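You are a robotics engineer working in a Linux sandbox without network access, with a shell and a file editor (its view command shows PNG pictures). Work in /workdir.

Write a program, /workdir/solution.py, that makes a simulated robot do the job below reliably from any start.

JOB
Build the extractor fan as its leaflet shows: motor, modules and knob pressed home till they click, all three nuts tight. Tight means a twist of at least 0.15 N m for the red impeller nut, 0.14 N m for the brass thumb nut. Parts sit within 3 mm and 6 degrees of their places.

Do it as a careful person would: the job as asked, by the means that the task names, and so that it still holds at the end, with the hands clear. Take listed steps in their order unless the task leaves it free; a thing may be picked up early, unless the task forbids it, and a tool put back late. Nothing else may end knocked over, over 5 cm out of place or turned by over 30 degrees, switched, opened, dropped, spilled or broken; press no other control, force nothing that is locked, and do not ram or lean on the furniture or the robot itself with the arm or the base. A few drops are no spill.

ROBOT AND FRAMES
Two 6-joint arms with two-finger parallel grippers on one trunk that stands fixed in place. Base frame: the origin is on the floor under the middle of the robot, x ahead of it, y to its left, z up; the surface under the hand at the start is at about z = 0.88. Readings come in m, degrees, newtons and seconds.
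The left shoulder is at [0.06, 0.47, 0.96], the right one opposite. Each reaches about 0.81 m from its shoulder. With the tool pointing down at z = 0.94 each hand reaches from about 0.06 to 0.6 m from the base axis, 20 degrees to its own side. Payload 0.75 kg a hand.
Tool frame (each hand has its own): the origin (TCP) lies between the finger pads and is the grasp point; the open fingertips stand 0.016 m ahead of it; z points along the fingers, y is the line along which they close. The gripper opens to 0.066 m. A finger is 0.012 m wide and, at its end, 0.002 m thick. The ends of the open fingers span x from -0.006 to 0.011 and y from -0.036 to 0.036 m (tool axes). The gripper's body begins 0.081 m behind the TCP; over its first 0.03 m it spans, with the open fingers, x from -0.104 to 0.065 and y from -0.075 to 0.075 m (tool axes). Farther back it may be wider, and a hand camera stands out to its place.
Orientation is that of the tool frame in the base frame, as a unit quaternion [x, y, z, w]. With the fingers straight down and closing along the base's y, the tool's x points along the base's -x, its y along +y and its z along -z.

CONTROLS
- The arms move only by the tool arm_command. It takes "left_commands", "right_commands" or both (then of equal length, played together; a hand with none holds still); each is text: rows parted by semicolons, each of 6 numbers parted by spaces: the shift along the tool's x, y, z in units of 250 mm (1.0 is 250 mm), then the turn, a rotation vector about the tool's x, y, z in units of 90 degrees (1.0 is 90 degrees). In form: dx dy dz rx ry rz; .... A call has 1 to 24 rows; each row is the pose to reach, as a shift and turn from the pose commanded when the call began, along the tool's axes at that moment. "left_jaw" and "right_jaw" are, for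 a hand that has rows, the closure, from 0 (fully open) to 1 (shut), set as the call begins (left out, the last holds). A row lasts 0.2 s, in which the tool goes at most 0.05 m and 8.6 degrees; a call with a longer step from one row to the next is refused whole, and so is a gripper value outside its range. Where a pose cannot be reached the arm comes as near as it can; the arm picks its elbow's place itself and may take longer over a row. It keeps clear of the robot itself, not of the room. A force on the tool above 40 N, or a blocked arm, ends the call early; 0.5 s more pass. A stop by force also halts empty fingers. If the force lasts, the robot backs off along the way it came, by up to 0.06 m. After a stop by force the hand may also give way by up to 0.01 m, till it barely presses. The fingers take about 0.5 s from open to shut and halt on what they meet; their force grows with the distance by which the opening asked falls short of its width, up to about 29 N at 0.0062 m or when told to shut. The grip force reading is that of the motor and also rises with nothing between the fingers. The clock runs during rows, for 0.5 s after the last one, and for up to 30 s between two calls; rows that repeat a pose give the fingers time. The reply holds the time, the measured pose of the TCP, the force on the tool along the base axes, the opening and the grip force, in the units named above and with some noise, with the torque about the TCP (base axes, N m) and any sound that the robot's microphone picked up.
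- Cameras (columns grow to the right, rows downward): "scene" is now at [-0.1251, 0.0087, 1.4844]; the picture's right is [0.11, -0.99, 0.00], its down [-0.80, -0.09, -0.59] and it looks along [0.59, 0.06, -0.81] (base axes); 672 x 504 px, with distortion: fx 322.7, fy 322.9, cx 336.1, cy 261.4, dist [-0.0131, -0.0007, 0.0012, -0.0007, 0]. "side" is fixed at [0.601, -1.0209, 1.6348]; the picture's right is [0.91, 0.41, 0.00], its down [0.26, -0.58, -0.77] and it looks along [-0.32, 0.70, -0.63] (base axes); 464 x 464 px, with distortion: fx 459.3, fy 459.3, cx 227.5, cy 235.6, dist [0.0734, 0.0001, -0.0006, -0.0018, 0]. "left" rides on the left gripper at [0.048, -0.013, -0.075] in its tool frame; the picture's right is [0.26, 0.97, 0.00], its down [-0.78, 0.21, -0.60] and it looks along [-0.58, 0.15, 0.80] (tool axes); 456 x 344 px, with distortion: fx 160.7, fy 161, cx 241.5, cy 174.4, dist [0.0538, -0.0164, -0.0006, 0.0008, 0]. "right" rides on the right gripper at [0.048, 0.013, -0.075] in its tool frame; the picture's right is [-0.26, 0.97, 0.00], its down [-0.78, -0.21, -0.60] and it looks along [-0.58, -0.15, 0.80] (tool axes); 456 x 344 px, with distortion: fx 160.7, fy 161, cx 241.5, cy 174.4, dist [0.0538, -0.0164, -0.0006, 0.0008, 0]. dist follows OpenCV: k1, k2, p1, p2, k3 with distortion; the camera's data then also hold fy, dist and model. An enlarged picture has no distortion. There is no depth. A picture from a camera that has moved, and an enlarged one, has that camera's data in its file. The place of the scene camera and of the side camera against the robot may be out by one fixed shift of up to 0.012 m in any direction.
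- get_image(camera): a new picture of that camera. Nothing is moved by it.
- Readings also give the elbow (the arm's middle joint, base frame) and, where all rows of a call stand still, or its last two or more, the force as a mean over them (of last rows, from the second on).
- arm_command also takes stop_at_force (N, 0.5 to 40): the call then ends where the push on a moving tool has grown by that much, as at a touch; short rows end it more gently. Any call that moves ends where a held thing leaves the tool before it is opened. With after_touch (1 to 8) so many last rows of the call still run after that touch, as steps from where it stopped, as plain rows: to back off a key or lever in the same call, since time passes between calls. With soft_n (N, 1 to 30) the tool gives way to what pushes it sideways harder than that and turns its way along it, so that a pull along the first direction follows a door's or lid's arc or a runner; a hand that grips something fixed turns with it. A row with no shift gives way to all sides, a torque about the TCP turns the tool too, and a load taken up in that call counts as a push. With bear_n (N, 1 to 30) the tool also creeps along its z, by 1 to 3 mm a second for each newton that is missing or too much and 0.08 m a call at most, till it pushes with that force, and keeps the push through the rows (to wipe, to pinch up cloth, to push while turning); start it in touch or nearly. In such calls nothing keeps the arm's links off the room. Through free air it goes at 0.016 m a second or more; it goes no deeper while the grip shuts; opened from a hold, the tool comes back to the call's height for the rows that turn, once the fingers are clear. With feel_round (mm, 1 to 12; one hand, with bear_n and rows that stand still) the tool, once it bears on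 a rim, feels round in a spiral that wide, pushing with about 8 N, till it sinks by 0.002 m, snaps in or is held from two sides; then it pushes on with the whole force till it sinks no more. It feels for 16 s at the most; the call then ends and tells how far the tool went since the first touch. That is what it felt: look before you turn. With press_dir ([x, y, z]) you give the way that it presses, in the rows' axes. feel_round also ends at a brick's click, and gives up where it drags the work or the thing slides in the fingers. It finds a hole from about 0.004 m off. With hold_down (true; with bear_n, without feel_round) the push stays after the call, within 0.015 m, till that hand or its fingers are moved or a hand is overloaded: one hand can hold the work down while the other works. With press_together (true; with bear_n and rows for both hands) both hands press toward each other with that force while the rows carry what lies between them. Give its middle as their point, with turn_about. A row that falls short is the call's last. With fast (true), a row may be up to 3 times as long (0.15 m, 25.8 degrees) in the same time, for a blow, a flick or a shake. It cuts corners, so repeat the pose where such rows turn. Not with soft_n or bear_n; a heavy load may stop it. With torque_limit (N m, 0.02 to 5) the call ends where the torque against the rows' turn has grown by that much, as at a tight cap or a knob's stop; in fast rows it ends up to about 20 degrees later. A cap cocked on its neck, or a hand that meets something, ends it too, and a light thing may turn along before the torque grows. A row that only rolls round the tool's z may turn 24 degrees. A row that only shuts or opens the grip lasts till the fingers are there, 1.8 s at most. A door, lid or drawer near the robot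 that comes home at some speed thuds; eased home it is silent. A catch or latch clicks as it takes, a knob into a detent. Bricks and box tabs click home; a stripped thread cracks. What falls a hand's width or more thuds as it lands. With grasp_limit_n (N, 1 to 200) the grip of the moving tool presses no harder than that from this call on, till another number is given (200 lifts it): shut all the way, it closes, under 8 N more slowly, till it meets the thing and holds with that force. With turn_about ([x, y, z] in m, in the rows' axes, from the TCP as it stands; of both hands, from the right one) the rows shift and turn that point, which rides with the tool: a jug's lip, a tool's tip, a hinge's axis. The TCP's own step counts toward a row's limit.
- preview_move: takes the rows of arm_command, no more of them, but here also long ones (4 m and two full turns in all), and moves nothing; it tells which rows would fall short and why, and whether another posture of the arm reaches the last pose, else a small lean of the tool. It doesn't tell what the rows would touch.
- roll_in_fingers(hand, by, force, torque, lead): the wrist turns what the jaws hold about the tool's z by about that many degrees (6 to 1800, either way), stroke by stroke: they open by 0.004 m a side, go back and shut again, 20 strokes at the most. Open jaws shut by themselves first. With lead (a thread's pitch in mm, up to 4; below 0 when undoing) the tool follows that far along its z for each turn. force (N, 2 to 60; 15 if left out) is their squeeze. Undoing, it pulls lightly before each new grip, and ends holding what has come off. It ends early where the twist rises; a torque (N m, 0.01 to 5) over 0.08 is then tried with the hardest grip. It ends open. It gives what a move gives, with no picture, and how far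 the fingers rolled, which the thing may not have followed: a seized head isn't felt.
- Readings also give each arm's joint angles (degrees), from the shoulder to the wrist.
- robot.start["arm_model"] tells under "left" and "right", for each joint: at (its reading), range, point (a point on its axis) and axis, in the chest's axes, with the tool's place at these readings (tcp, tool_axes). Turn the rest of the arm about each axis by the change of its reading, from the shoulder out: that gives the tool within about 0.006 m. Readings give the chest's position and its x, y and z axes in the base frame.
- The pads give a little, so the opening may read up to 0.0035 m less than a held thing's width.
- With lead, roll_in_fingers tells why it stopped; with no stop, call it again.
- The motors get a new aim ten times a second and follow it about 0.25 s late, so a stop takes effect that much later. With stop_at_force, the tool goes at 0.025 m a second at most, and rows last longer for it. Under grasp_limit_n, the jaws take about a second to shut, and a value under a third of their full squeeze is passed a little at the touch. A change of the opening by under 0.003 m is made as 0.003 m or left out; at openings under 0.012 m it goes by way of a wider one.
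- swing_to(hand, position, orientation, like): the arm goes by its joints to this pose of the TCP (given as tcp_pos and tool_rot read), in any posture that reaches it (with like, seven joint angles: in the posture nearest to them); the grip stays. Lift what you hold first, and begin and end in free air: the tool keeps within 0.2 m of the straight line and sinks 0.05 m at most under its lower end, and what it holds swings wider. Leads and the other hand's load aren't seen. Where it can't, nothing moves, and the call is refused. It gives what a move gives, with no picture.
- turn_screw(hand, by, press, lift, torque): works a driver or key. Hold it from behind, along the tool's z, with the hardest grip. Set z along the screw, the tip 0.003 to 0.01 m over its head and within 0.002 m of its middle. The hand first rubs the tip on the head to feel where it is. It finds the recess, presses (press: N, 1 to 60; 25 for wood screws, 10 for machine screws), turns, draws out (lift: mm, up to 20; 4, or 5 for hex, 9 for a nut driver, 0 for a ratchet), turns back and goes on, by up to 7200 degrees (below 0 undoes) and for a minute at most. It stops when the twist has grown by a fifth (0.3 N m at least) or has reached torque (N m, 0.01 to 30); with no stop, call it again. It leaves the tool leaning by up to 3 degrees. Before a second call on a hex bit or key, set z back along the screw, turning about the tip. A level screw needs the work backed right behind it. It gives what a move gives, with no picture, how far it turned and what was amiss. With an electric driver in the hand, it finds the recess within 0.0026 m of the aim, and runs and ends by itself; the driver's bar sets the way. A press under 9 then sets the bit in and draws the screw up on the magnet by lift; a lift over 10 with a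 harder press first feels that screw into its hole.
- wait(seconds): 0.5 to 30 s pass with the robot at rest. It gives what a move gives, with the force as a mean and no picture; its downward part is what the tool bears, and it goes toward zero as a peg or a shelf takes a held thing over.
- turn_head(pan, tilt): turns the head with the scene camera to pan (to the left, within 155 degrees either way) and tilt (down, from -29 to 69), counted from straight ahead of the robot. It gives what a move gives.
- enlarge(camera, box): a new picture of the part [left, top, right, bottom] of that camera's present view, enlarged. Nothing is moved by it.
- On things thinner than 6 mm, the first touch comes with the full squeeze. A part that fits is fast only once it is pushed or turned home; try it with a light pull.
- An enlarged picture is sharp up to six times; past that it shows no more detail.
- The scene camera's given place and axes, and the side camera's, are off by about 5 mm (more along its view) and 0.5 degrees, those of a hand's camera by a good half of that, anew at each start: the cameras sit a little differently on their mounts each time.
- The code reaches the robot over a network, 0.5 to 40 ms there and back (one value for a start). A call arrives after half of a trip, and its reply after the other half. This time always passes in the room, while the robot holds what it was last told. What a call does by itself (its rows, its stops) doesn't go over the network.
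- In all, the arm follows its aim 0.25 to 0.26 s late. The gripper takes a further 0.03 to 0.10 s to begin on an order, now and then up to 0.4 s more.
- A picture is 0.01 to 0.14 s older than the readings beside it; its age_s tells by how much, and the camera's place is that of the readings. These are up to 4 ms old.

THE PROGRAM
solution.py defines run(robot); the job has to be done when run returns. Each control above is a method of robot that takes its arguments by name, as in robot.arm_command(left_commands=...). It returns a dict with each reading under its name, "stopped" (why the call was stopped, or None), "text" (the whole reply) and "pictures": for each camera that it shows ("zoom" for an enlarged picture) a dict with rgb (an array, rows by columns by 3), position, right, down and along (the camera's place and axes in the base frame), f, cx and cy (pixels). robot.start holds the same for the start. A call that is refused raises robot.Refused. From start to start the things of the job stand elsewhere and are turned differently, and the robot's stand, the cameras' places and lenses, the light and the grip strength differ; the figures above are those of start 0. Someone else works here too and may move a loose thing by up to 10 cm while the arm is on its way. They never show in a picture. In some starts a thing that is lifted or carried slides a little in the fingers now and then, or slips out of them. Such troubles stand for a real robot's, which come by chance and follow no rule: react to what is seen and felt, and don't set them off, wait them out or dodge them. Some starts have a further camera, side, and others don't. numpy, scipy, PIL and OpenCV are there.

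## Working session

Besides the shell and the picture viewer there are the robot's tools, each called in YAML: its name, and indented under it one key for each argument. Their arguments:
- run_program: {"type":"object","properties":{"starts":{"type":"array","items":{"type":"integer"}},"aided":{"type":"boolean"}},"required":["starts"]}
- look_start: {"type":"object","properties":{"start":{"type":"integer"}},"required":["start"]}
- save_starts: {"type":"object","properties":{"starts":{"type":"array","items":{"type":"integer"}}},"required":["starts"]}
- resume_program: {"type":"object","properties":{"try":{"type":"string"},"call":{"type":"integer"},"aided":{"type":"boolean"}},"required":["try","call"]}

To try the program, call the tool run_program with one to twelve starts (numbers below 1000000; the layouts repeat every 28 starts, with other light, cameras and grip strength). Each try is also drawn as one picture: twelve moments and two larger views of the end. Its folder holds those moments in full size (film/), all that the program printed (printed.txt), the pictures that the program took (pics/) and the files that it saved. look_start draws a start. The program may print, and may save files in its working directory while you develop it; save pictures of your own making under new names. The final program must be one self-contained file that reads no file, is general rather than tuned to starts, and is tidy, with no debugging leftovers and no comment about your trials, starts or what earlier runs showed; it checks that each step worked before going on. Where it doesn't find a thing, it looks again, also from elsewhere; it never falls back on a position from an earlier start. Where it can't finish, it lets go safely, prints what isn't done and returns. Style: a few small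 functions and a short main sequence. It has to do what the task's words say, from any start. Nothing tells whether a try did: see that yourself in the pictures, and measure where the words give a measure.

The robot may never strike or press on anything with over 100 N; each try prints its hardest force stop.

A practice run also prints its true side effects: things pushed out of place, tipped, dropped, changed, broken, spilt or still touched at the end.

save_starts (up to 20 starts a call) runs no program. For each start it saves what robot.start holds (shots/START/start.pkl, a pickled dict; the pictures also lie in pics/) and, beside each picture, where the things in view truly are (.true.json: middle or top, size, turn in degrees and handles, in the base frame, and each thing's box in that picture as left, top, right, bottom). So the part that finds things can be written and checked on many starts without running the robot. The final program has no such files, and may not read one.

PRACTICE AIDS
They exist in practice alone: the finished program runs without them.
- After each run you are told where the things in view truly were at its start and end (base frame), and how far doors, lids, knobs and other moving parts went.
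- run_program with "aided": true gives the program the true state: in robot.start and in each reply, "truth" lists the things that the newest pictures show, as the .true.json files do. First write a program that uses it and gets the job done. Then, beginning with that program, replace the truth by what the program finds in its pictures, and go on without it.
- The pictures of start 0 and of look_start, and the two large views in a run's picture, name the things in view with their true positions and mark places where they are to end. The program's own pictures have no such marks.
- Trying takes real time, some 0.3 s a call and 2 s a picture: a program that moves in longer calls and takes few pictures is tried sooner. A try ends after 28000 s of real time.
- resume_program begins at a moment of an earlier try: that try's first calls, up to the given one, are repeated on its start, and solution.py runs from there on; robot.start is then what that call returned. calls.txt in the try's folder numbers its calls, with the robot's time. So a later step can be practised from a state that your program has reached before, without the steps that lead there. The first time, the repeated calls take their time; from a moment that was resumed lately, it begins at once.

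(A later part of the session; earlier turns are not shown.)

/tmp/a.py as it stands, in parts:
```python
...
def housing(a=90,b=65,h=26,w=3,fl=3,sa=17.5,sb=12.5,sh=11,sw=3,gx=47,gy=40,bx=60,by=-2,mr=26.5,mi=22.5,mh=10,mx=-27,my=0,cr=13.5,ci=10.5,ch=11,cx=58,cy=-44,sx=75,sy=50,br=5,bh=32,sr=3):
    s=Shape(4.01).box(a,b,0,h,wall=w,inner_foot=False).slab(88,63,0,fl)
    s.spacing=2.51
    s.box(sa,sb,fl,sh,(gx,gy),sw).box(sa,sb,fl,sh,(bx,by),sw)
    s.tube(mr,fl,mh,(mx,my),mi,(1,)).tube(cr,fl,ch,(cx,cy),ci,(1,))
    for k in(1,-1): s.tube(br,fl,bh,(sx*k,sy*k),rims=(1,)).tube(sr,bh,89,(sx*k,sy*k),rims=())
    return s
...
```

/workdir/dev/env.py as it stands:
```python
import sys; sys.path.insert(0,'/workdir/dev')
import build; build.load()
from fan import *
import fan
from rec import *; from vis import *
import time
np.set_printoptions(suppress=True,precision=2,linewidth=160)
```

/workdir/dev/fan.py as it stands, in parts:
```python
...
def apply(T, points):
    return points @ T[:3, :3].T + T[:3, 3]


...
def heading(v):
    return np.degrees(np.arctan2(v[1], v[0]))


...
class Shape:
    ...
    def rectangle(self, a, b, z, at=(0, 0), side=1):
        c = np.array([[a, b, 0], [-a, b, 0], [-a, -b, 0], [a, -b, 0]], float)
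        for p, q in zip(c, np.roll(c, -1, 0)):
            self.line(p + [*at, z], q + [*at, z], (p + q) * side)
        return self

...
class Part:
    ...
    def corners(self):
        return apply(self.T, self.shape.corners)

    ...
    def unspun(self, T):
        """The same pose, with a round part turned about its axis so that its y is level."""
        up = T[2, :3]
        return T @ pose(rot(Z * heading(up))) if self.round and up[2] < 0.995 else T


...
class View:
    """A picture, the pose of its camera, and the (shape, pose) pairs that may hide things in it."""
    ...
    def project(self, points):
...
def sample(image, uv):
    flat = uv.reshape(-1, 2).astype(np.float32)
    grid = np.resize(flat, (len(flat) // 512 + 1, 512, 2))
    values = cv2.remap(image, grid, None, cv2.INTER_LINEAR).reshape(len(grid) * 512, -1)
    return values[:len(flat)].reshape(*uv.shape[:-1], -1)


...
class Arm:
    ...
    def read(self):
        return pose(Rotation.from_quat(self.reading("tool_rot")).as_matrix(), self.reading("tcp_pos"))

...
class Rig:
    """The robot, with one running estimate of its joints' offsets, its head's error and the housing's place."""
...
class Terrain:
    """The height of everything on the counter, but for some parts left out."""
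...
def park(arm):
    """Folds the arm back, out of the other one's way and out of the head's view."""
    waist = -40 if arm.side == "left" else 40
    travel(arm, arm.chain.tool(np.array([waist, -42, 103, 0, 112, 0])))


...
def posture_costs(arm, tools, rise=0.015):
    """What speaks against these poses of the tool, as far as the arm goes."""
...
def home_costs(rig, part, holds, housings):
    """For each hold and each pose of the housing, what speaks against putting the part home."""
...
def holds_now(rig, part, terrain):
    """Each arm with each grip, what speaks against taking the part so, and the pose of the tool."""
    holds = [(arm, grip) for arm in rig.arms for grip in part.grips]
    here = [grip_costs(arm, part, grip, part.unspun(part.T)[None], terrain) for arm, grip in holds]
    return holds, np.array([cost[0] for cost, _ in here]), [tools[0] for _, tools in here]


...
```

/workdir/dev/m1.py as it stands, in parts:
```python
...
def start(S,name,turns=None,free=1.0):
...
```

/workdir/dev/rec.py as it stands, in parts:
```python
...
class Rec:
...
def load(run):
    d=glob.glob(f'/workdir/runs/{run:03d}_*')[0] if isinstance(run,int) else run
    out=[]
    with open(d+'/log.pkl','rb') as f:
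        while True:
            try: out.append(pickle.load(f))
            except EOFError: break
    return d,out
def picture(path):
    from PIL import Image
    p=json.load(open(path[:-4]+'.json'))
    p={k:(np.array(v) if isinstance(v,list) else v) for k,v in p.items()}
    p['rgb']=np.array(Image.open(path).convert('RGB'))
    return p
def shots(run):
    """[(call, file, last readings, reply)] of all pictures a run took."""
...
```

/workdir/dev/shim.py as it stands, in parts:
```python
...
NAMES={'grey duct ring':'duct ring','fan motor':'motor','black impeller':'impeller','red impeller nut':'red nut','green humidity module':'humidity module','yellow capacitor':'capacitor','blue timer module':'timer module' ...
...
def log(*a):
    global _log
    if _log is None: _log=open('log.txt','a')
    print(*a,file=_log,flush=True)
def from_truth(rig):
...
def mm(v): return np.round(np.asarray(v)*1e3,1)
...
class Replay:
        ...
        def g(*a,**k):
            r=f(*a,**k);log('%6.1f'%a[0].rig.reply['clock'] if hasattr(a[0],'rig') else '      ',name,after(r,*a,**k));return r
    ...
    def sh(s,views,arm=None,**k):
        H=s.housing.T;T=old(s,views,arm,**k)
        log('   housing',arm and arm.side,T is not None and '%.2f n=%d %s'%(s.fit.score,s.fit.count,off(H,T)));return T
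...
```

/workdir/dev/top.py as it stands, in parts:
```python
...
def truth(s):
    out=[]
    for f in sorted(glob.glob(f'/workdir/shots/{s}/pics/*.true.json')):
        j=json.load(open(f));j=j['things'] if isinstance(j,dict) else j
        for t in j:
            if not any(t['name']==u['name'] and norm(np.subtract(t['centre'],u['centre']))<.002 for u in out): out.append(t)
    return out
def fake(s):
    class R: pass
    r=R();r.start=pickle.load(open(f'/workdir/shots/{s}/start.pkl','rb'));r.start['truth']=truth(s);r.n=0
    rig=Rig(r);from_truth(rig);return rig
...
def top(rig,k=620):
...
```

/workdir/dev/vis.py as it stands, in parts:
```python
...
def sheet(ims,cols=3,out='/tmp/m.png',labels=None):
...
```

```bash
cd /workdir; cat > /tmp/d.py <<'EOF'
import sys;exec(open('/workdir/dev/top.py').read().split("if __name__")[0])
for s,i in ((0,4),(1,4),(1,5),(3,4),(3,9),(3,10),(4,5),(4,8),(6,5),(7,10),(8,1),(8,3),(9,9),(11,10)):
    rig=fake(s);p=rig.parts[i]
    for q in rig.parts[:i]:
        q.mounted=True;q.T=rig.housing.T@q.home
    t=Terrain(rig,p);holds,first,tools=holds_now(rig,p,t);last=home_costs(rig,p,holds,rig.housing.T[None])[:,0]
    kin=[np.isfinite(posture_costs(a,p.unspun(p.T)@p.spins@g.T)).sum() for a,g in holds]
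    print(s,p.name,'c',mm(p.centre-rig.board[:3,3]),'low',mm(p.corners[:,2].min()),'up',p.T[:3,2].round(1),'d',[round(norm((p.centre-a.chain.shoulder)[:2]),2) for a in rig.arms],'kin',sum(kin),'first',sorted({(a.side[0],g.lean) for (a,g),f in zip(holds,first) if f<99}),'last',sorted({(a.side[0],g.lean,round(heading(g.T[:3,1]))) for (a,g),f in zip(holds,last) if f<99})[:8])
EOF
python /tmp/d.py
```

```text
0 humidity module c [-109.  226.    9.] low 889.2 up [0.5 0.9 0. ] d [np.float64(0.29), np.float64(0.72)] kin 28 first [('l', -110), ('l', -90), ('l', -70), ('l', 70), ('l', 90), ('l', 110)] last [('l', -24, 90), ('l', -12, 90), ('l', 12, -90), ('r', 0, -90)]
1 humidity module c [106.  92.   9.] low 889.2 up [-0.3  0.9  0. ] d [np.float64(0.68), np.float64(0.53)] kin 25 first [] last [('r', -24, 90), ('r', -12, 90), ('r', 0, -90), ('r', 12, -90)]
1 capacitor c [ 91. -12.  10.] low 889.2 up [-0.2 -1.   0. ] d [np.float64(0.76), np.float64(0.45)] kin 84 first [] last [('r', -34, 90), ('r', -24, 90), ('r', -12, 90), ('r', 0, 90), ('r', 12, 90), ('r', 24, 90), ('r', 34, 90)]
3 humidity module c [ 96. 148.   9.] low 889.2 up [ 0.9 -0.5  0. ] d [np.float64(0.55), np.float64(0.71)] kin 7 first [] last [('r', 0, -90)]
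3 brass nut c [ 141. -244.   -3.] low 879.7 up [0. 0. 1.] d [np.float64(0.88), np.float64(0.5)] kin 212 first [] last [('l', 0, 90)]
3 knob c [-119. -219.   -2.] low 880.0 up [0. 0. 1.] d [np.float64(0.76), np.float64(0.29)] kin 280 first [] last [('l', -34, 90), ('l', 34, 90), ('r', -34, 90), ('r', -24, 90), ('r', -12, 90), ('r', 0, 90), ('r', 12, 90), ('r', 24, 90)]
4 capacitor c [102. 291.  10.] low 889.2 up [0.6 0.8 0. ] d [np.float64(0.59), np.float64(0.85)] kin 12 first [] last [('r', -34, 90), ('r', -24, 90), ('r', -12, 90), ('r', 12, 90), ('r', 24, 90), ('r', 34, 90)]
4 brass nut c [-121. -301.   -3.] low 879.7 up [0. 0. 1.] d [np.float64(0.91), np.float64(0.31)] kin 283 first [('r', 0)] last []
6 capacitor c [100. 108.  10.] low 889.2 up [ 0.2 -1.   0. ] d [np.float64(0.62), np.float64(0.72)] kin 7 first [] last [('l', -34, 90), ('l', -24, 90), ('l', 24, 90), ('l', 34, 90), ('r', -34, 90), ('r', -24, 90), ('r', -12, 90), ('r', 0, 90)]
7 knob c [ 140. -175.   -2.] low 880.0 up [0. 0. 1.] d [np.float64(0.76), np.float64(0.51)] kin 207 first [] last [('l', -34, 90), ('l', -24, 90), ('l', -12, 90), ('l', 12, 90), ('l', 24, 90), ('l', 34, 90), ('r', -34, 90), ('r', -24, 90)]
8 motor c [ 137. -233.   13.] low 880.3 up [ 1. -0.  0.] d [np.float64(0.93), np.float64(0.59)] kin 8 first [] last []
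8 red nut c [-98. -95.   8.] low 889.6 up [0. 0. 1.] d [np.float64(0.69), np.float64(0.47)] kin 280 first [('l', -54), ('l', -46), ('l', -40), ('l', -34), ('l', 34), ('l', 40), ('l', 46), ('r', -54), ('r', -46), ('r', -40), ('r', -34), ('r', -24), ('r', -12), ('r', 0), ('r', 12), ('r', 24), ('r', 34), ('r', 40), ('r', 46)] last []
9 brass nut c [ 129. -246.   -3.] low 879.7 up [0. 0. 1.] d [np.float64(0.95), np.float64(0.52)] kin 201 first [] last []
11 knob c [-119.  -84.    0.] low 880.1 up [1. 0. 0.] d [np.float64(0.67), np.float64(0.46)] kin 26 first [] last [('r', -34, 90), ('r', -24, 90), ('r', -12, 90), ('r', 12, 90), ('r', 24, 90), ('r', 34, 90)]
```

```bash
cd /workdir; cat > /tmp/d.py <<'EOF'
import sys;exec(open('/workdir/dev/top.py').read().split("if __name__")[0])
ims=[]
for s in (3,7,8,1):
    rig=fake(s);P=rig.robot.start['pictures'];v=View(P['scene']);b=rig.board[:3,3]
    xs,ys=np.meshgrid(np.arange(.36,-.16,-.00125),np.arange(.3,-.5,-.00125),indexing='ij')
    im=sample(v.rgb,v.project(np.stack([xs+b[0],ys+b[1],0*xs+.885],-1))).clip(0,255).astype(np.uint8)
    for x0,x1,y0,y1,t in KEEP_OUT: cv2.rectangle(im,(int((.3-y1)*800),int((.36-x1)*800)),(int((.3-y0)*800),int((.36-x0)*800)),(255,0,0))
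    ims.append(im)
    print(s,[(t['name'],mm(t['centre']-b).astype(int).tolist(),mm(t['size']).astype(int).tolist()) for t in rig.robot.start['truth'] if t['name'] not in NAMES])
sheet(ims,2,labels=(3,7,8,1))
EOF
python /tmp/d.py
```

```text
3 [('fan parts board', [0, 0, -5], [760, 220, 9]), ('toothbrush', [139, -45, -1], [186, 12, 16]), ('tooth mug', [162, 155, 39], [66, 63, 95]), ('toothbrush', [172, -35, -1], [186, 12, 16])]
7 [('fan parts board', [0, 0, -5], [760, 220, 9]), ('toothbrush', [139, -45, -1], [186, 12, 16]), ('tooth mug', [162, 155, 39], [66, 63, 95]), ('toothbrush', [172, -35, -1], [186, 12, 16])]
8 [('fan parts board', [0, 0, -5], [760, 220, 9]), ('toothbrush', [139, -45, -1], [186, 12, 16]), ('tooth mug', [162, 155, 39], [66, 63, 95]), ('toothbrush', [172, -35, -1], [186, 12, 16])]Traceback (most recent call last):
  File "/tmp/d.py", line 9, in <module>
    print(s,[(t['name'],mm(t['centre']-b).astype(int).tolist(),mm(t['size']).astype(int).tolist()) for t in rig.robot.start['truth'] if t['name'] not in NAMES])
                                                                  ~^^^^^^^^
KeyError: 'size'
```

View /tmp/m.png

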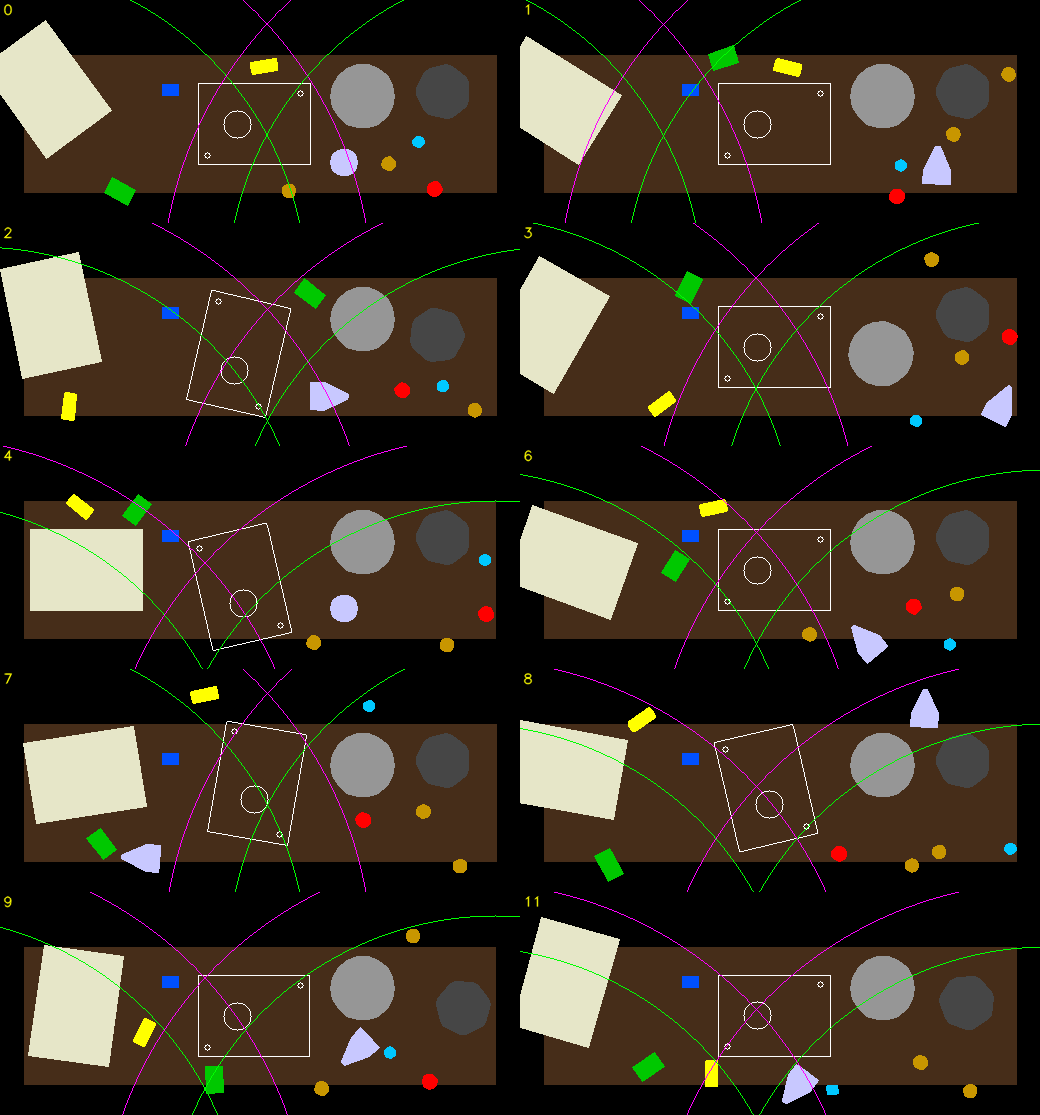

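```bash
cd /workdir; sed -i '/print(s,/d' /tmp/d.py; sed -i 's/for s in (3,7,8,1)/for s in (3,8)/; s/labels=(3,7,8,1)/labels=(3,8)/' /tmp/d.py; python /tmp/d.py && echo ok
```

```text
ok
```

View /tmp/m.png

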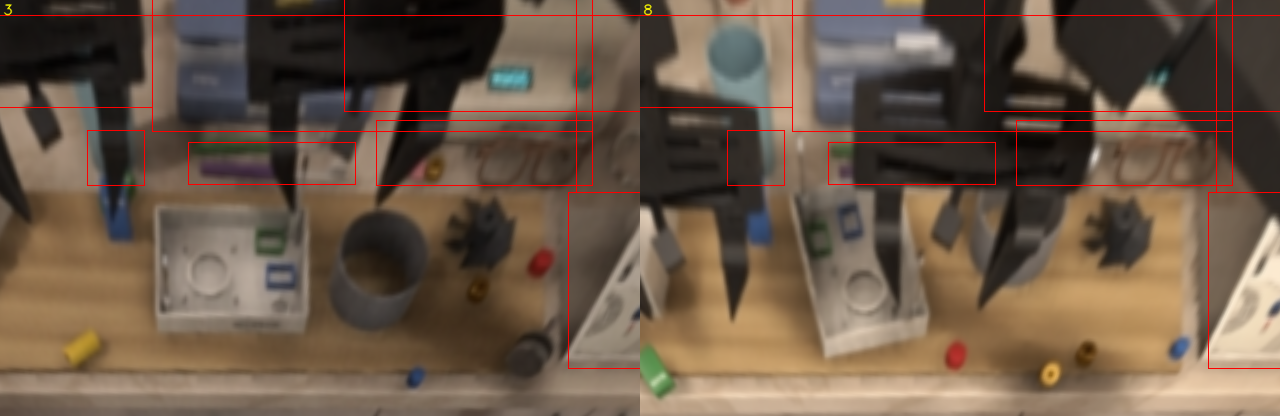

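```bash
cd /workdir
cat > solution.py <<'EOF'
exec(open('/workdir/dev/env.py').read())
import shim
from shim import *
def run(robot):
    robot=Rec(robot);rig=Rig(robot);from_truth(rig)
    for a in rig.arms: park(a)
    robot.get_image(camera='scene')
    P=apply(rig.board,np.array([[x,y,z] for x in(-.15,.2) for y in(-.44,.47) for z in(-.01,.07)]))
    uv=rig.lenses['scene'].project(P);lo=np.maximum(uv.min(0),0).astype(int);hi=np.minimum(uv.max(0),[672,504]).astype(int)
    for u in np.linspace(lo[0],hi[0]-112,int(np.ceil((hi[0]-lo[0]-112)/106))+1).astype(int):
        for v in np.linspace(lo[1],hi[1]-84,int(np.ceil((hi[1]-lo[1]-84)/79))+1).astype(int):
            robot.enlarge(camera='scene',box=[int(u),int(v),int(u)+112,int(v)+84])
    robot.enlarge(camera='scene',box=[int(lo[0])+100,int(lo[1]),int(lo[0])+324,int(lo[1])+168])
EOF
```

```text
(no output)
```

run_program:
  starts: [28,29,30,31,32,35,36,37,39]
  aided: true

```text
start 28: the program ran to its end; ended at 6 s after 19 calls; force stops 0; side effects: none; picture: runs/022_start28/film.png
truly, at the start (base frame, m): fan housing middle [0.332, 0.02, 0.934], turned -90.0 degrees; grey duct ring middle [0.377, -0.155, 0.913], turned -90.0 degrees; black impeller middle [0.384, -0.284, 0.903], turned -90.0 degrees; fan cover middle [0.388, 0.356, 0.922], turned -144.0 degrees; fan motor middle [0.27, -0.125, 0.92], turned -90.0 degrees; red impeller nut middle [0.227, -0.271, 0.897], turned 6.0 degrees; blue timer module middle [0.387, 0.155, 0.931], turned -90.0 degrees; green humidity module middle [0.223, 0.236, 0.898], turned 152.0 degrees; yellow capacitor middle [0.425, 0.004, 0.899], turned 10.0 degrees; brass thumb nut middle [0.268, -0.197, 0.895], turned -107.0 degrees; brass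 thumb nut middle [0.224, -0.036, 0.895], turned 62.0 degrees; blue timer knob middle [0.303, -0.245, 0.896], turned -35.0 degrees; fan parts board middle [0.332, 0.01, 0.884], turned -90.0 degrees; tooth mug middle [0.494, 0.165, 0.928], turned 0.0 degrees; toothbrush middle [0.471, -0.035, 0.888], turned -92.0 degrees; toothbrush middle [0.504, -0.025, 0.888], turned -88.0 degrees
truly, at the end (base frame, m): fan housing middle [0.332, 0.02, 0.934], turned -90.0 degrees; grey duct ring middle [0.377, -0.155, 0.913], turned -90.0 degrees; black impeller middle [0.384, -0.284, 0.903], turned -90.0 degrees; fan cover middle [0.388, 0.356, 0.922], turned -144.0 degrees; fan motor middle [0.27, -0.125, 0.92], turned -90.0 degrees; red impeller nut middle [0.227, -0.271, 0.897], turned 6.0 degrees; blue timer module middle [0.387, 0.155, 0.931], turned -90.0 degrees; green humidity module middle [0.223, 0.236, 0.898], turned 152.0 degrees; yellow capacitor middle [0.425, 0.004, 0.899], turned 10.0 degrees; brass thumb nut middle [0.268, -0.197, 0.895], turned -107.0 degrees; brass thumb nut middle [0.224, -0.036, 0.895], turned 62.0 degrees; blue timer knob middle [0.303, -0.245, 0.896], turned -35.0 degrees; fan leaflet middle [0.334, -0.605, 1.013], turned -90.0 degrees; spectacles middle [0.479, -0.345, 0.901], turned -90.0 degrees
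truly, parts that move: ultraviolet steriliser start button slides from 0 (shut) to 3 (open) mm: -0 at the start, -0 to -0 on the way, -0 at the end

start 29: the program ran to its end; ended at 5 s after 16 calls; force stops 0; side effects: none; picture: runs/022_start29/film.png
truly, at the start (base frame, m): fan housing middle [0.332, -0.18, 0.934], turned -90.0 degrees; grey duct ring middle [0.377, -0.355, 0.913], turned -90.0 degrees; black impeller middle [0.384, -0.484, 0.903], turned -90.0 degrees; fan cover middle [0.37, 0.177, 0.922], turned 58.0 degrees; fan motor middle [0.266, -0.443, 0.911], turned 88.0 degrees; red impeller nut middle [0.215, -0.378, 0.893], turned 164.0 degrees; blue timer module middle [0.387, -0.045, 0.931], turned -90.0 degrees; green humidity module middle [0.438, -0.098, 0.898], turned -161.0 degrees; yellow capacitor middle [0.423, -0.202, 0.899], turned -13.0 degrees; brass thumb nut middle [0.315, -0.469, 0.895], turned 93.0 degrees; brass thumb nut middle [0.412, -0.558, 0.895], turned 132.0 degrees; blue timer knob middle [0.265, -0.384, 0.896], turned 40.0 degrees; fan parts board middle [0.332, -0.19, 0.884], turned -90.0 degrees; face cloth middle [0.454, 0.368, 0.853], its own corners [[0.365, 0.255, 0.853], [0.561, 0.277, 0.854], [0.54, 0.474, 0.853], [0.344, 0.452, 0.853]], 100% lying open; toothbrush middle [0.471, -0.235, 0.888], turned -92.0 degrees; dental retainer middle [0.489, -0.4, 0.885], turned 0.0 degrees
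truly, at the end (base frame, m): fan housing middle [0.332, -0.18, 0.934], turned -90.0 degrees; grey duct ring middle [0.377, -0.355, 0.913], turned -90.0 degrees; black impeller middle [0.384, -0.484, 0.903], turned -90.0 degrees; fan cover middle [0.37, 0.177, 0.922], turned 58.0 degrees; fan motor middle [0.266, -0.443, 0.911], turned 88.0 degrees; red impeller nut middle [0.215, -0.378, 0.893], turned 164.0 degrees; blue timer module middle [0.387, -0.045, 0.931], turned -90.0 degrees; green humidity module middle [0.438, -0.098, 0.898], turned -161.0 degrees; yellow capacitor middle [0.423, -0.202, 0.899], turned -13.0 degrees; brass thumb nut middle [0.315, -0.469, 0.895], turned 93.0 degrees; brass thumb nut middle [0.412, -0.558, 0.895], turned 132.0 degrees; blue timer knob middle [0.265, -0.384, 0.896], turned 40.0 degrees; fan parts board middle [0.332, -0.19, 0.884], turned -90.0 degrees; face cloth middle [0.454, 0.368, 0.853], its own corners [[0.365, 0.255, 0.853], [0.561, 0.277, 0.854], [0.54, 0.474, 0.853], [0.344, 0.452, 0.853]], 100% lying open; dental retainer middle [0.489, -0.4, 0.885], turned 0.0 degrees; washing machine programme dial middle [0.284, 0.505, 0.762], turned to -0.0 degrees (shut 0.0, open 240.0)
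truly, parts that move: washing machine programme dial turns from 0 (shut) to 240 (open) degrees: -0 at the start, -0 to -0 on the way, -0 at the end

start 30: the program ran to its end; ended at 5 s after 14 calls; force stops 0; side effects: none; picture: runs/022_start30/film.png
truly, at the start (base frame, m): fan housing middle [0.421, 0.045, 0.934], turned -13.0 degrees; grey duct ring middle [0.477, -0.155, 0.913], turned -90.0 degrees; black impeller middle [0.451, -0.276, 0.903], turned 85.0 degrees; fan cover middle [0.483, 0.349, 0.921], turned 12.0 degrees; fan motor middle [0.352, -0.101, 0.911], turned -1.0 degrees; red impeller nut middle [0.362, -0.219, 0.897], turned 86.0 degrees; blue timer module middle [0.487, 0.155, 0.931], turned -90.0 degrees; green humidity module middle [0.518, -0.07, 0.898], turned -38.0 degrees; yellow capacitor middle [0.336, 0.318, 0.899], turned 84.0 degrees; brass thumb nut middle [0.33, -0.336, 0.895], turned -83.0 degrees; brass thumb nut middle [0.562, -0.21, 0.89], turned -158.0 degrees; blue timer knob middle [0.369, -0.284, 0.896], turned -3.0 degrees; fan parts board middle [0.432, 0.01, 0.884], turned -90.0 degrees; tooth mug middle [0.594, 0.165, 0.928], turned 0.0 degrees; toothbrush middle [0.571, -0.035, 0.888], turned -92.0 degrees; dental retainer middle [0.595, -0.197, 0.885], turned 2.0 degrees
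truly, at the end (base frame, m): fan housing middle [0.421, 0.045, 0.934], turned -13.0 degrees; grey duct ring middle [0.477, -0.155, 0.913], turned -90.0 degrees; black impeller middle [0.451, -0.276, 0.903], turned 85.0 degrees; fan cover middle [0.483, 0.349, 0.921], turned 12.0 degrees; fan motor middle [0.352, -0.101, 0.911], turned -1.0 degrees; red impeller nut middle [0.362, -0.219, 0.897], turned 86.0 degrees; blue timer module middle [0.487, 0.155, 0.931], turned -90.0 degrees; green humidity module middle [0.518, -0.07, 0.898], turned -38.0 degrees; yellow capacitor middle [0.336, 0.318, 0.899], turned 84.0 degrees; brass thumb nut middle [0.33, -0.336, 0.895], turned -83.0 degrees; brass thumb nut middle [0.562, -0.21, 0.89], turned -158.0 degrees; blue timer knob middle [0.369, -0.284, 0.896], turned -3.0 degrees; fan leaflet middle [0.422, -0.61, 1.013], turned -91.0 degrees

start 31: the program ran to its end; ended at 5 s after 12 calls; force stops 0; side effects: none; picture: runs/022_start31/film.png
truly, at the start (base frame, m): fan housing middle [0.382, -0.03, 0.934], turned -90.0 degrees; grey duct ring middle [0.371, -0.202, 0.913], turned 113.0 degrees; black impeller middle [0.434, -0.334, 0.903], turned -90.0 degrees; fan cover middle [0.418, 0.337, 0.919], turned 150.0 degrees; fan motor middle [0.291, -0.397, 0.911], turned 64.0 degrees; red impeller nut middle [0.398, -0.41, 0.897], turned -148.0 degrees; blue timer module middle [0.437, 0.105, 0.931], turned -90.0 degrees; green humidity module middle [0.478, 0.108, 0.898], turned 63.0 degrees; yellow capacitor middle [0.29, 0.151, 0.899], turned 36.0 degrees; brass thumb nut middle [0.365, -0.333, 0.895], turned 166.0 degrees; brass thumb nut middle [0.523, -0.284, 0.886], turned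 -136.0 degrees; blue timer knob middle [0.263, -0.259, 0.887], turned 51.0 degrees; fan parts board middle [0.382, -0.04, 0.884], turned -90.0 degrees; tooth mug middle [0.544, 0.115, 0.928], turned 0.0 degrees; toothbrush middle [0.521, -0.085, 0.888], turned -92.0 degrees; toothbrush middle [0.554, -0.075, 0.888], turned -88.0 degrees
truly, at the end (base frame, m): fan housing middle [0.382, -0.03, 0.934], turned -90.0 degrees; grey duct ring middle [0.371, -0.202, 0.913], turned 113.0 degrees; black impeller middle [0.434, -0.334, 0.903], turned -90.0 degrees; fan cover middle [0.418, 0.337, 0.919], turned 150.0 degrees; fan motor middle [0.291, -0.397, 0.911], turned 64.0 degrees; red impeller nut middle [0.398, -0.41, 0.897], turned -148.0 degrees; blue timer module middle [0.437, 0.105, 0.931], turned -90.0 degrees; green humidity module middle [0.478, 0.108, 0.898], turned 63.0 degrees; yellow capacitor middle [0.29, 0.151, 0.899], turned 36.0 degrees; brass thumb nut middle [0.365, -0.333, 0.895], turned 166.0 degrees; brass thumb nut middle [0.523, -0.284, 0.886], turned -136.0 degrees; blue timer knob middle [0.263, -0.259, 0.887], turned 51.0 degrees; fan leaflet middle [0.384, -0.655, 1.013], turned -90.0 degrees; spectacles middle [0.529, -0.395, 0.901], turned -90.0 degrees

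start 32: the program ran to its end; ended at 6 s after 12 calls; force stops 0; side effects: none; picture: runs/022_start32/film.png
truly, at the start (base frame, m): fan housing middle [0.455, -0.057, 0.934], turned 13.0 degrees; grey duct ring middle [0.527, -0.255, 0.913], turned -90.0 degrees; black impeller middle [0.534, -0.384, 0.903], turned -90.0 degrees; fan cover middle [0.482, 0.19, 0.922], turned -90.0 degrees; fan motor middle [0.42, -0.225, 0.92], turned -90.0 degrees; red impeller nut middle [0.411, -0.454, 0.897], turned -27.0 degrees; blue timer module middle [0.537, 0.055, 0.931], turned -90.0 degrees; green humidity module middle [0.579, 0.109, 0.898], turned 53.0 degrees; yellow capacitor middle [0.584, 0.201, 0.899], turned 141.0 degrees; brass thumb nut middle [0.361, -0.391, 0.886], turned -23.0 degrees; brass thumb nut middle [0.365, -0.176, 0.892], turned 76.0 degrees; blue timer knob middle [0.498, -0.452, 0.896], turned 151.0 degrees; fan parts board middle [0.482, -0.09, 0.884], turned -90.0 degrees; washing machine programme dial middle [0.434, 0.605, 0.762], turned to -0.0 degrees (shut 0.0, open 240.0); face cloth middle [0.604, 0.468, 0.853], its own corners [[0.515, 0.355, 0.853], [0.711, 0.377, 0.854], [0.69, 0.574, 0.853], [0.494, 0.552, 0.853]], 100% lying open; toothbrush middle [0.621, -0.135, 0.888], turned -92.0 degrees
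truly, at the end (base frame, m): fan housing middle [0.455, -0.057, 0.934], turned 13.0 degrees; grey duct ring middle [0.527, -0.255, 0.913], turned -90.0 degrees; black impeller middle [0.534, -0.384, 0.903], turned -90.0 degrees; fan cover middle [0.482, 0.19, 0.922], turned -90.0 degrees; fan motor middle [0.42, -0.225, 0.92], turned -90.0 degrees; red impeller nut middle [0.411, -0.454, 0.897], turned -27.0 degrees; blue timer module middle [0.537, 0.055, 0.931], turned -90.0 degrees; green humidity module middle [0.579, 0.109, 0.898], turned 53.0 degrees; yellow capacitor middle [0.584, 0.201, 0.899], turned 141.0 degrees; brass thumb nut middle [0.361, -0.391, 0.886], turned -23.0 degrees; brass thumb nut middle [0.365, -0.176, 0.892], turned 76.0 degrees; blue timer knob middle [0.498, -0.452, 0.896], turned 151.0 degrees
truly, parts that move: washing machine programme dial turns from 0 (shut) to 240 (open) degrees: -0 at the start, -0 to -0 on the way, -0 at the end

start 35: the simulator could not run this start; take another

start 36: the program ran to its end; ended at 5 s after 12 calls; force stops 0; side effects: none; picture: runs/022_start36/film.png
truly, at the start (base frame, m): fan housing middle [0.49, -0.017, 0.934], turned 13.0 degrees; grey duct ring middle [0.527, -0.205, 0.913], turned -90.0 degrees; black impeller middle [0.534, -0.334, 0.903], turned -90.0 degrees; fan cover middle [0.519, 0.307, 0.922], turned -100.0 degrees; fan motor middle [0.619, -0.273, 0.902], turned 88.0 degrees; red impeller nut middle [0.384, -0.135, 0.897], turned 120.0 degrees; blue timer module middle [0.537, 0.105, 0.931], turned -90.0 degrees; green humidity module middle [0.366, 0.236, 0.896], turned -61.0 degrees; yellow capacitor middle [0.6,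 0.184, 0.896], turned 35.0 degrees; brass thumb nut middle [0.387, -0.296, 0.895], turned -105.0 degrees; brass thumb nut middle [0.365, -0.252, 0.892], turned -21.0 degrees; blue timer knob middle [0.392, -0.411, 0.896], turned 104.0 degrees; fan parts board middle [0.482, -0.04, 0.884], turned -90.0 degrees; toothbrush middle [0.621, -0.085, 0.888], turned -92.0 degrees; tooth mug middle [0.644, 0.115, 0.928], turned 0.0 degrees; toothbrush middle [0.654, -0.075, 0.888], turned -88.0 degrees
truly, at the end (base frame, m): fan housing middle [0.49, -0.017, 0.934], turned 13.0 degrees; grey duct ring middle [0.527, -0.205, 0.913], turned -90.0 degrees; black impeller middle [0.534, -0.334, 0.903], turned -90.0 degrees; fan cover middle [0.519, 0.307, 0.922], turned -100.0 degrees; fan motor middle [0.619, -0.273, 0.902], turned 88.0 degrees; red impeller nut middle [0.384, -0.135, 0.897], turned 120.0 degrees; blue timer module middle [0.537, 0.105, 0.931], turned -90.0 degrees; green humidity module middle [0.366, 0.236, 0.896], turned -61.0 degrees; yellow capacitor middle [0.6, 0.184, 0.896], turned 35.0 degrees; brass thumb nut middle [0.387, -0.296, 0.895], turned -105.0 degrees; brass thumb nut middle [0.365, -0.252, 0.892], turned -21.0 degrees; blue timer knob middle [0.392, -0.411, 0.896], turned 104.0 degrees

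start 37: the program ran to its end; ended at 6 s after 14 calls; force stops 0; side effects: none; picture: runs/022_start37/film.png
truly, at the start (base frame, m): fan housing middle [0.432, -0.08, 0.934], turned -90.0 degrees; grey duct ring middle [0.477, -0.255, 0.913], turned -90.0 degrees; black impeller middle [0.445, -0.416, 0.903], turned -52.0 degrees; fan cover middle [0.448, 0.207, 0.922], turned -8.0 degrees; fan motor middle [0.376, -0.245, 0.911], turned -137.0 degrees; red impeller nut middle [0.326, -0.363, 0.897], turned 59.0 degrees; blue timer module middle [0.487, 0.055, 0.931], turned -90.0 degrees; green humidity module middle [0.329, -0.016, 0.898], turned 92.0 degrees; yellow capacitor middle [0.405, 0.097, 0.899], turned 62.0 degrees; brass thumb nut middle [0.315, -0.189, 0.892], turned 75.0 degrees; brass thumb nut middle [0.561, -0.336, 0.886], turned -20.0 degrees; blue timer knob middle [0.373, -0.299, 0.896], turned 44.0 degrees; fan parts board middle [0.432, -0.09, 0.884], turned -90.0 degrees; tooth mug middle [0.594, 0.065, 0.928], turned 0.0 degrees; toothbrush middle [0.571, -0.135, 0.888], turned -92.0 degrees; toothbrush middle [0.604, -0.125, 0.888], turned -88.0 degrees
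truly, at the end (base frame, m): fan housing middle [0.432, -0.08, 0.934], turned -90.0 degrees; grey duct ring middle [0.477, -0.255, 0.913], turned -90.0 degrees; black impeller middle [0.445, -0.416, 0.903], turned -52.0 degrees; fan cover middle [0.448, 0.207, 0.922], turned -8.0 degrees; fan motor middle [0.376, -0.245, 0.911], turned -137.0 degrees; red impeller nut middle [0.326, -0.363, 0.897], turned 59.0 degrees; blue timer module middle [0.487, 0.055, 0.931], turned -90.0 degrees; green humidity module middle [0.329, -0.016, 0.898], turned 92.0 degrees; yellow capacitor middle [0.405, 0.097, 0.899], turned 62.0 degrees; brass thumb nut middle [0.315, -0.189, 0.892], turned 75.0 degrees; brass thumb nut middle [0.561, -0.336, 0.886], turned -20.0 degrees; blue timer knob middle [0.373, -0.299, 0.896], turned 44.0 degrees

start 39: the program ran to its end; ended at 5 s after 12 calls; force stops 0; side effects: none; picture: runs/022_start39/film.png
truly, at the start (base frame, m): fan housing middle [0.482, -0.03, 0.934], turned -90.0 degrees; grey duct ring middle [0.527, -0.205, 0.913], turned -90.0 degrees; black impeller middle [0.504, -0.34, 0.903], turned -98.0 degrees; fan cover middle [0.536, 0.307, 0.921], turned 164.0 degrees; fan motor middle [0.367, -0.065, 0.911], turned -127.0 degrees; red impeller nut middle [0.608, -0.257, 0.893], turned -51.0 degrees; blue timer module middle [0.537, 0.105, 0.931], turned -90.0 degrees; green humidity module middle [0.4, 0.173, 0.898], turned -145.0 degrees; yellow capacitor middle [0.389, 0.071, 0.899], turned 90.0 degrees; brass thumb nut middle [0.407, -0.266, 0.895], turned 156.0 degrees; brass thumb nut middle [0.361, -0.346, 0.886], turned 137.0 degrees; blue timer knob middle [0.363, -0.124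, 0.889], turned 92.0 degrees; fan parts board middle [0.482, -0.04, 0.884], turned -90.0 degrees; toothbrush middle [0.621, -0.085, 0.888], turned -92.0 degrees; tooth mug middle [0.644, 0.115, 0.928], turned 0.0 degrees; toothbrush middle [0.654, -0.075, 0.888], turned -88.0 degrees
truly, at the end (base frame, m): fan housing middle [0.482, -0.03, 0.934], turned -90.0 degrees; grey duct ring middle [0.527, -0.205, 0.913], turned -90.0 degrees; black impeller middle [0.504, -0.34, 0.903], turned -98.0 degrees; fan cover middle [0.536, 0.307, 0.921], turned 164.0 degrees; fan motor middle [0.367, -0.065, 0.911], turned -127.0 degrees; red impeller nut middle [0.608, -0.257, 0.893], turned -51.0 degrees; blue timer module middle [0.537, 0.105, 0.931], turned -90.0 degrees; green humidity module middle [0.4, 0.173, 0.898], turned -145.0 degrees; yellow capacitor middle [0.389, 0.071, 0.899], turned 90.0 degrees; brass thumb nut middle [0.407, -0.266, 0.895], turned 156.0 degrees; brass thumb nut middle [0.361, -0.346, 0.886], turned 137.0 degrees; blue timer knob middle [0.363, -0.124, 0.889], turned 92.0 degrees
```

```bash
cd /workdir; cat > dev/mosaic.py <<'EOF'
"Offline scene camera made of the 6x tiles of run 022."
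exec(open('/workdir/dev/top.py').read().split("if __name__")[0])
import rec
class Mosaic:
    class Refused(Exception): pass
    def __init__(s,start,run='022'):
        d=f'/workdir/runs/{run}_start{start}';_,log=rec.load(d);sh=rec.shots(d);s.n=0
        s.start=pickle.load(open(f'/workdir/shots/{start%28}/start.pkl','rb'))
        s.full=rec.picture(sh[0][1]);s.start['pictures']['scene']=s.full
        s.truth=[]
        for e in log[::-1]:
            for t in e[3].get('truth',[]):
                if 'centre' in t and not any(t['name']==u['name'] and norm(np.subtract(t['centre'],u['centre']))<.003 for u in s.truth): s.truth.append(t)
        s.start['truth']=s.truth
        s.tiles=[rec.picture(f) for n,f,*_ in sh[1:-1]];s.mid=rec.picture(sh[-1][1])
    def get_image(s,camera): s.n+=1;return {'pictures':{'scene':s.full}}
    def enlarge(s,camera,box):
        s.n+=1;H,W=s.tiles[0]['rgb'].shape[:2];k=W/(box[2]-box[0]);F=s.full
        p=dict(s.tiles[0]);p.update(f=F['f']*k,cx=(F['cx']-box[0])*k,cy=(F['cy']-box[1])*k);p.pop('fy',0)
        out=np.zeros((H,W,3),np.float32)
        for t in [F,*s.tiles]:
            a=t['f']/p['f'];src=t['rgb'].astype(np.float32)
            if a>1.2: src=cv2.GaussianBlur(src,(0,0),.45*np.sqrt(a*a-1))
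            M=np.array([[a,0,t['cx']-a*p['cx']],[0,a,t['cy']-a*p['cy']]])
            w=cv2.warpAffine(src,M,(W,H),flags=cv2.INTER_LINEAR|cv2.WARP_INVERSE_MAP,borderMode=cv2.BORDER_REPLICATE)
            m=cv2.warpAffine(np.ones(src.shape[:2],np.float32),M,(W,H),flags=cv2.INTER_NEAREST|cv2.WARP_INVERSE_MAP)>.5
            out[m]=w[m]
        if k<5: out+=np.random.default_rng(s.n).normal(0,2,out.shape)
        p['rgb']=out.clip(0,255).astype(np.uint8);return {'pictures':{'zoom':p}}
STARTS=(28,29,30,31,32,36,37,39)
EOF
cat > /tmp/d.py <<'EOF'
exec(open('/workdir/dev/mosaic.py').read())
ims=[]
for s in (31,36,39):
    r=Mosaic(s);rig=Rig(r);from_truth(rig);b=rig.board[:3,3]
    print(s,len(r.tiles),r.tiles[0]['rgb'].shape,r.tiles[0]['f'],[(t['name'],mm(t['centre']-b).astype(int).tolist(),mm(t.get('size',0)).astype(int).tolist()) for t in r.truth if t['name'] not in NAMES and 'tooth' not in t['name']])
    xs,ys=np.meshgrid(np.arange(.24,-.15,-.0008),np.arange(.47,-.47,-.0008),indexing='ij');im=np.zeros((*xs.shape,3),np.uint8)
    for t in r.tiles:
        v=View(t);uv=v.project(np.stack([xs+b[0],ys+b[1],0*xs+.885],-1));m=((uv>0)&(uv<v.size-1)).all(-1);im[m]=sample(v.rgb,uv[m]).clip(0,255)
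    ims.append(im)
sheet(ims[:2],1,labels=(31,36,39))
EOF
python /tmp/d.py
```

```text
31 8 (506, 672, 3) 1730.0 [('fan leaflet', [2, -615, 124], [420, 193, 265]), ('spectacles', [147, -355, 12], [138, 50, 41]), ('fan parts board', [0, 0, -5], [760, 220, 9]), ('dental retainer', [157, -210, -4], [62, 45, 11])]
36 8 (506, 672, 3) 1743.6 [('fan parts board', [0, 0, -5], [760, 220, 9])]
39 8 (506, 672, 3) 1633.2 [('fan parts board', [0, 0, -5], [760, 220, 9])]
```

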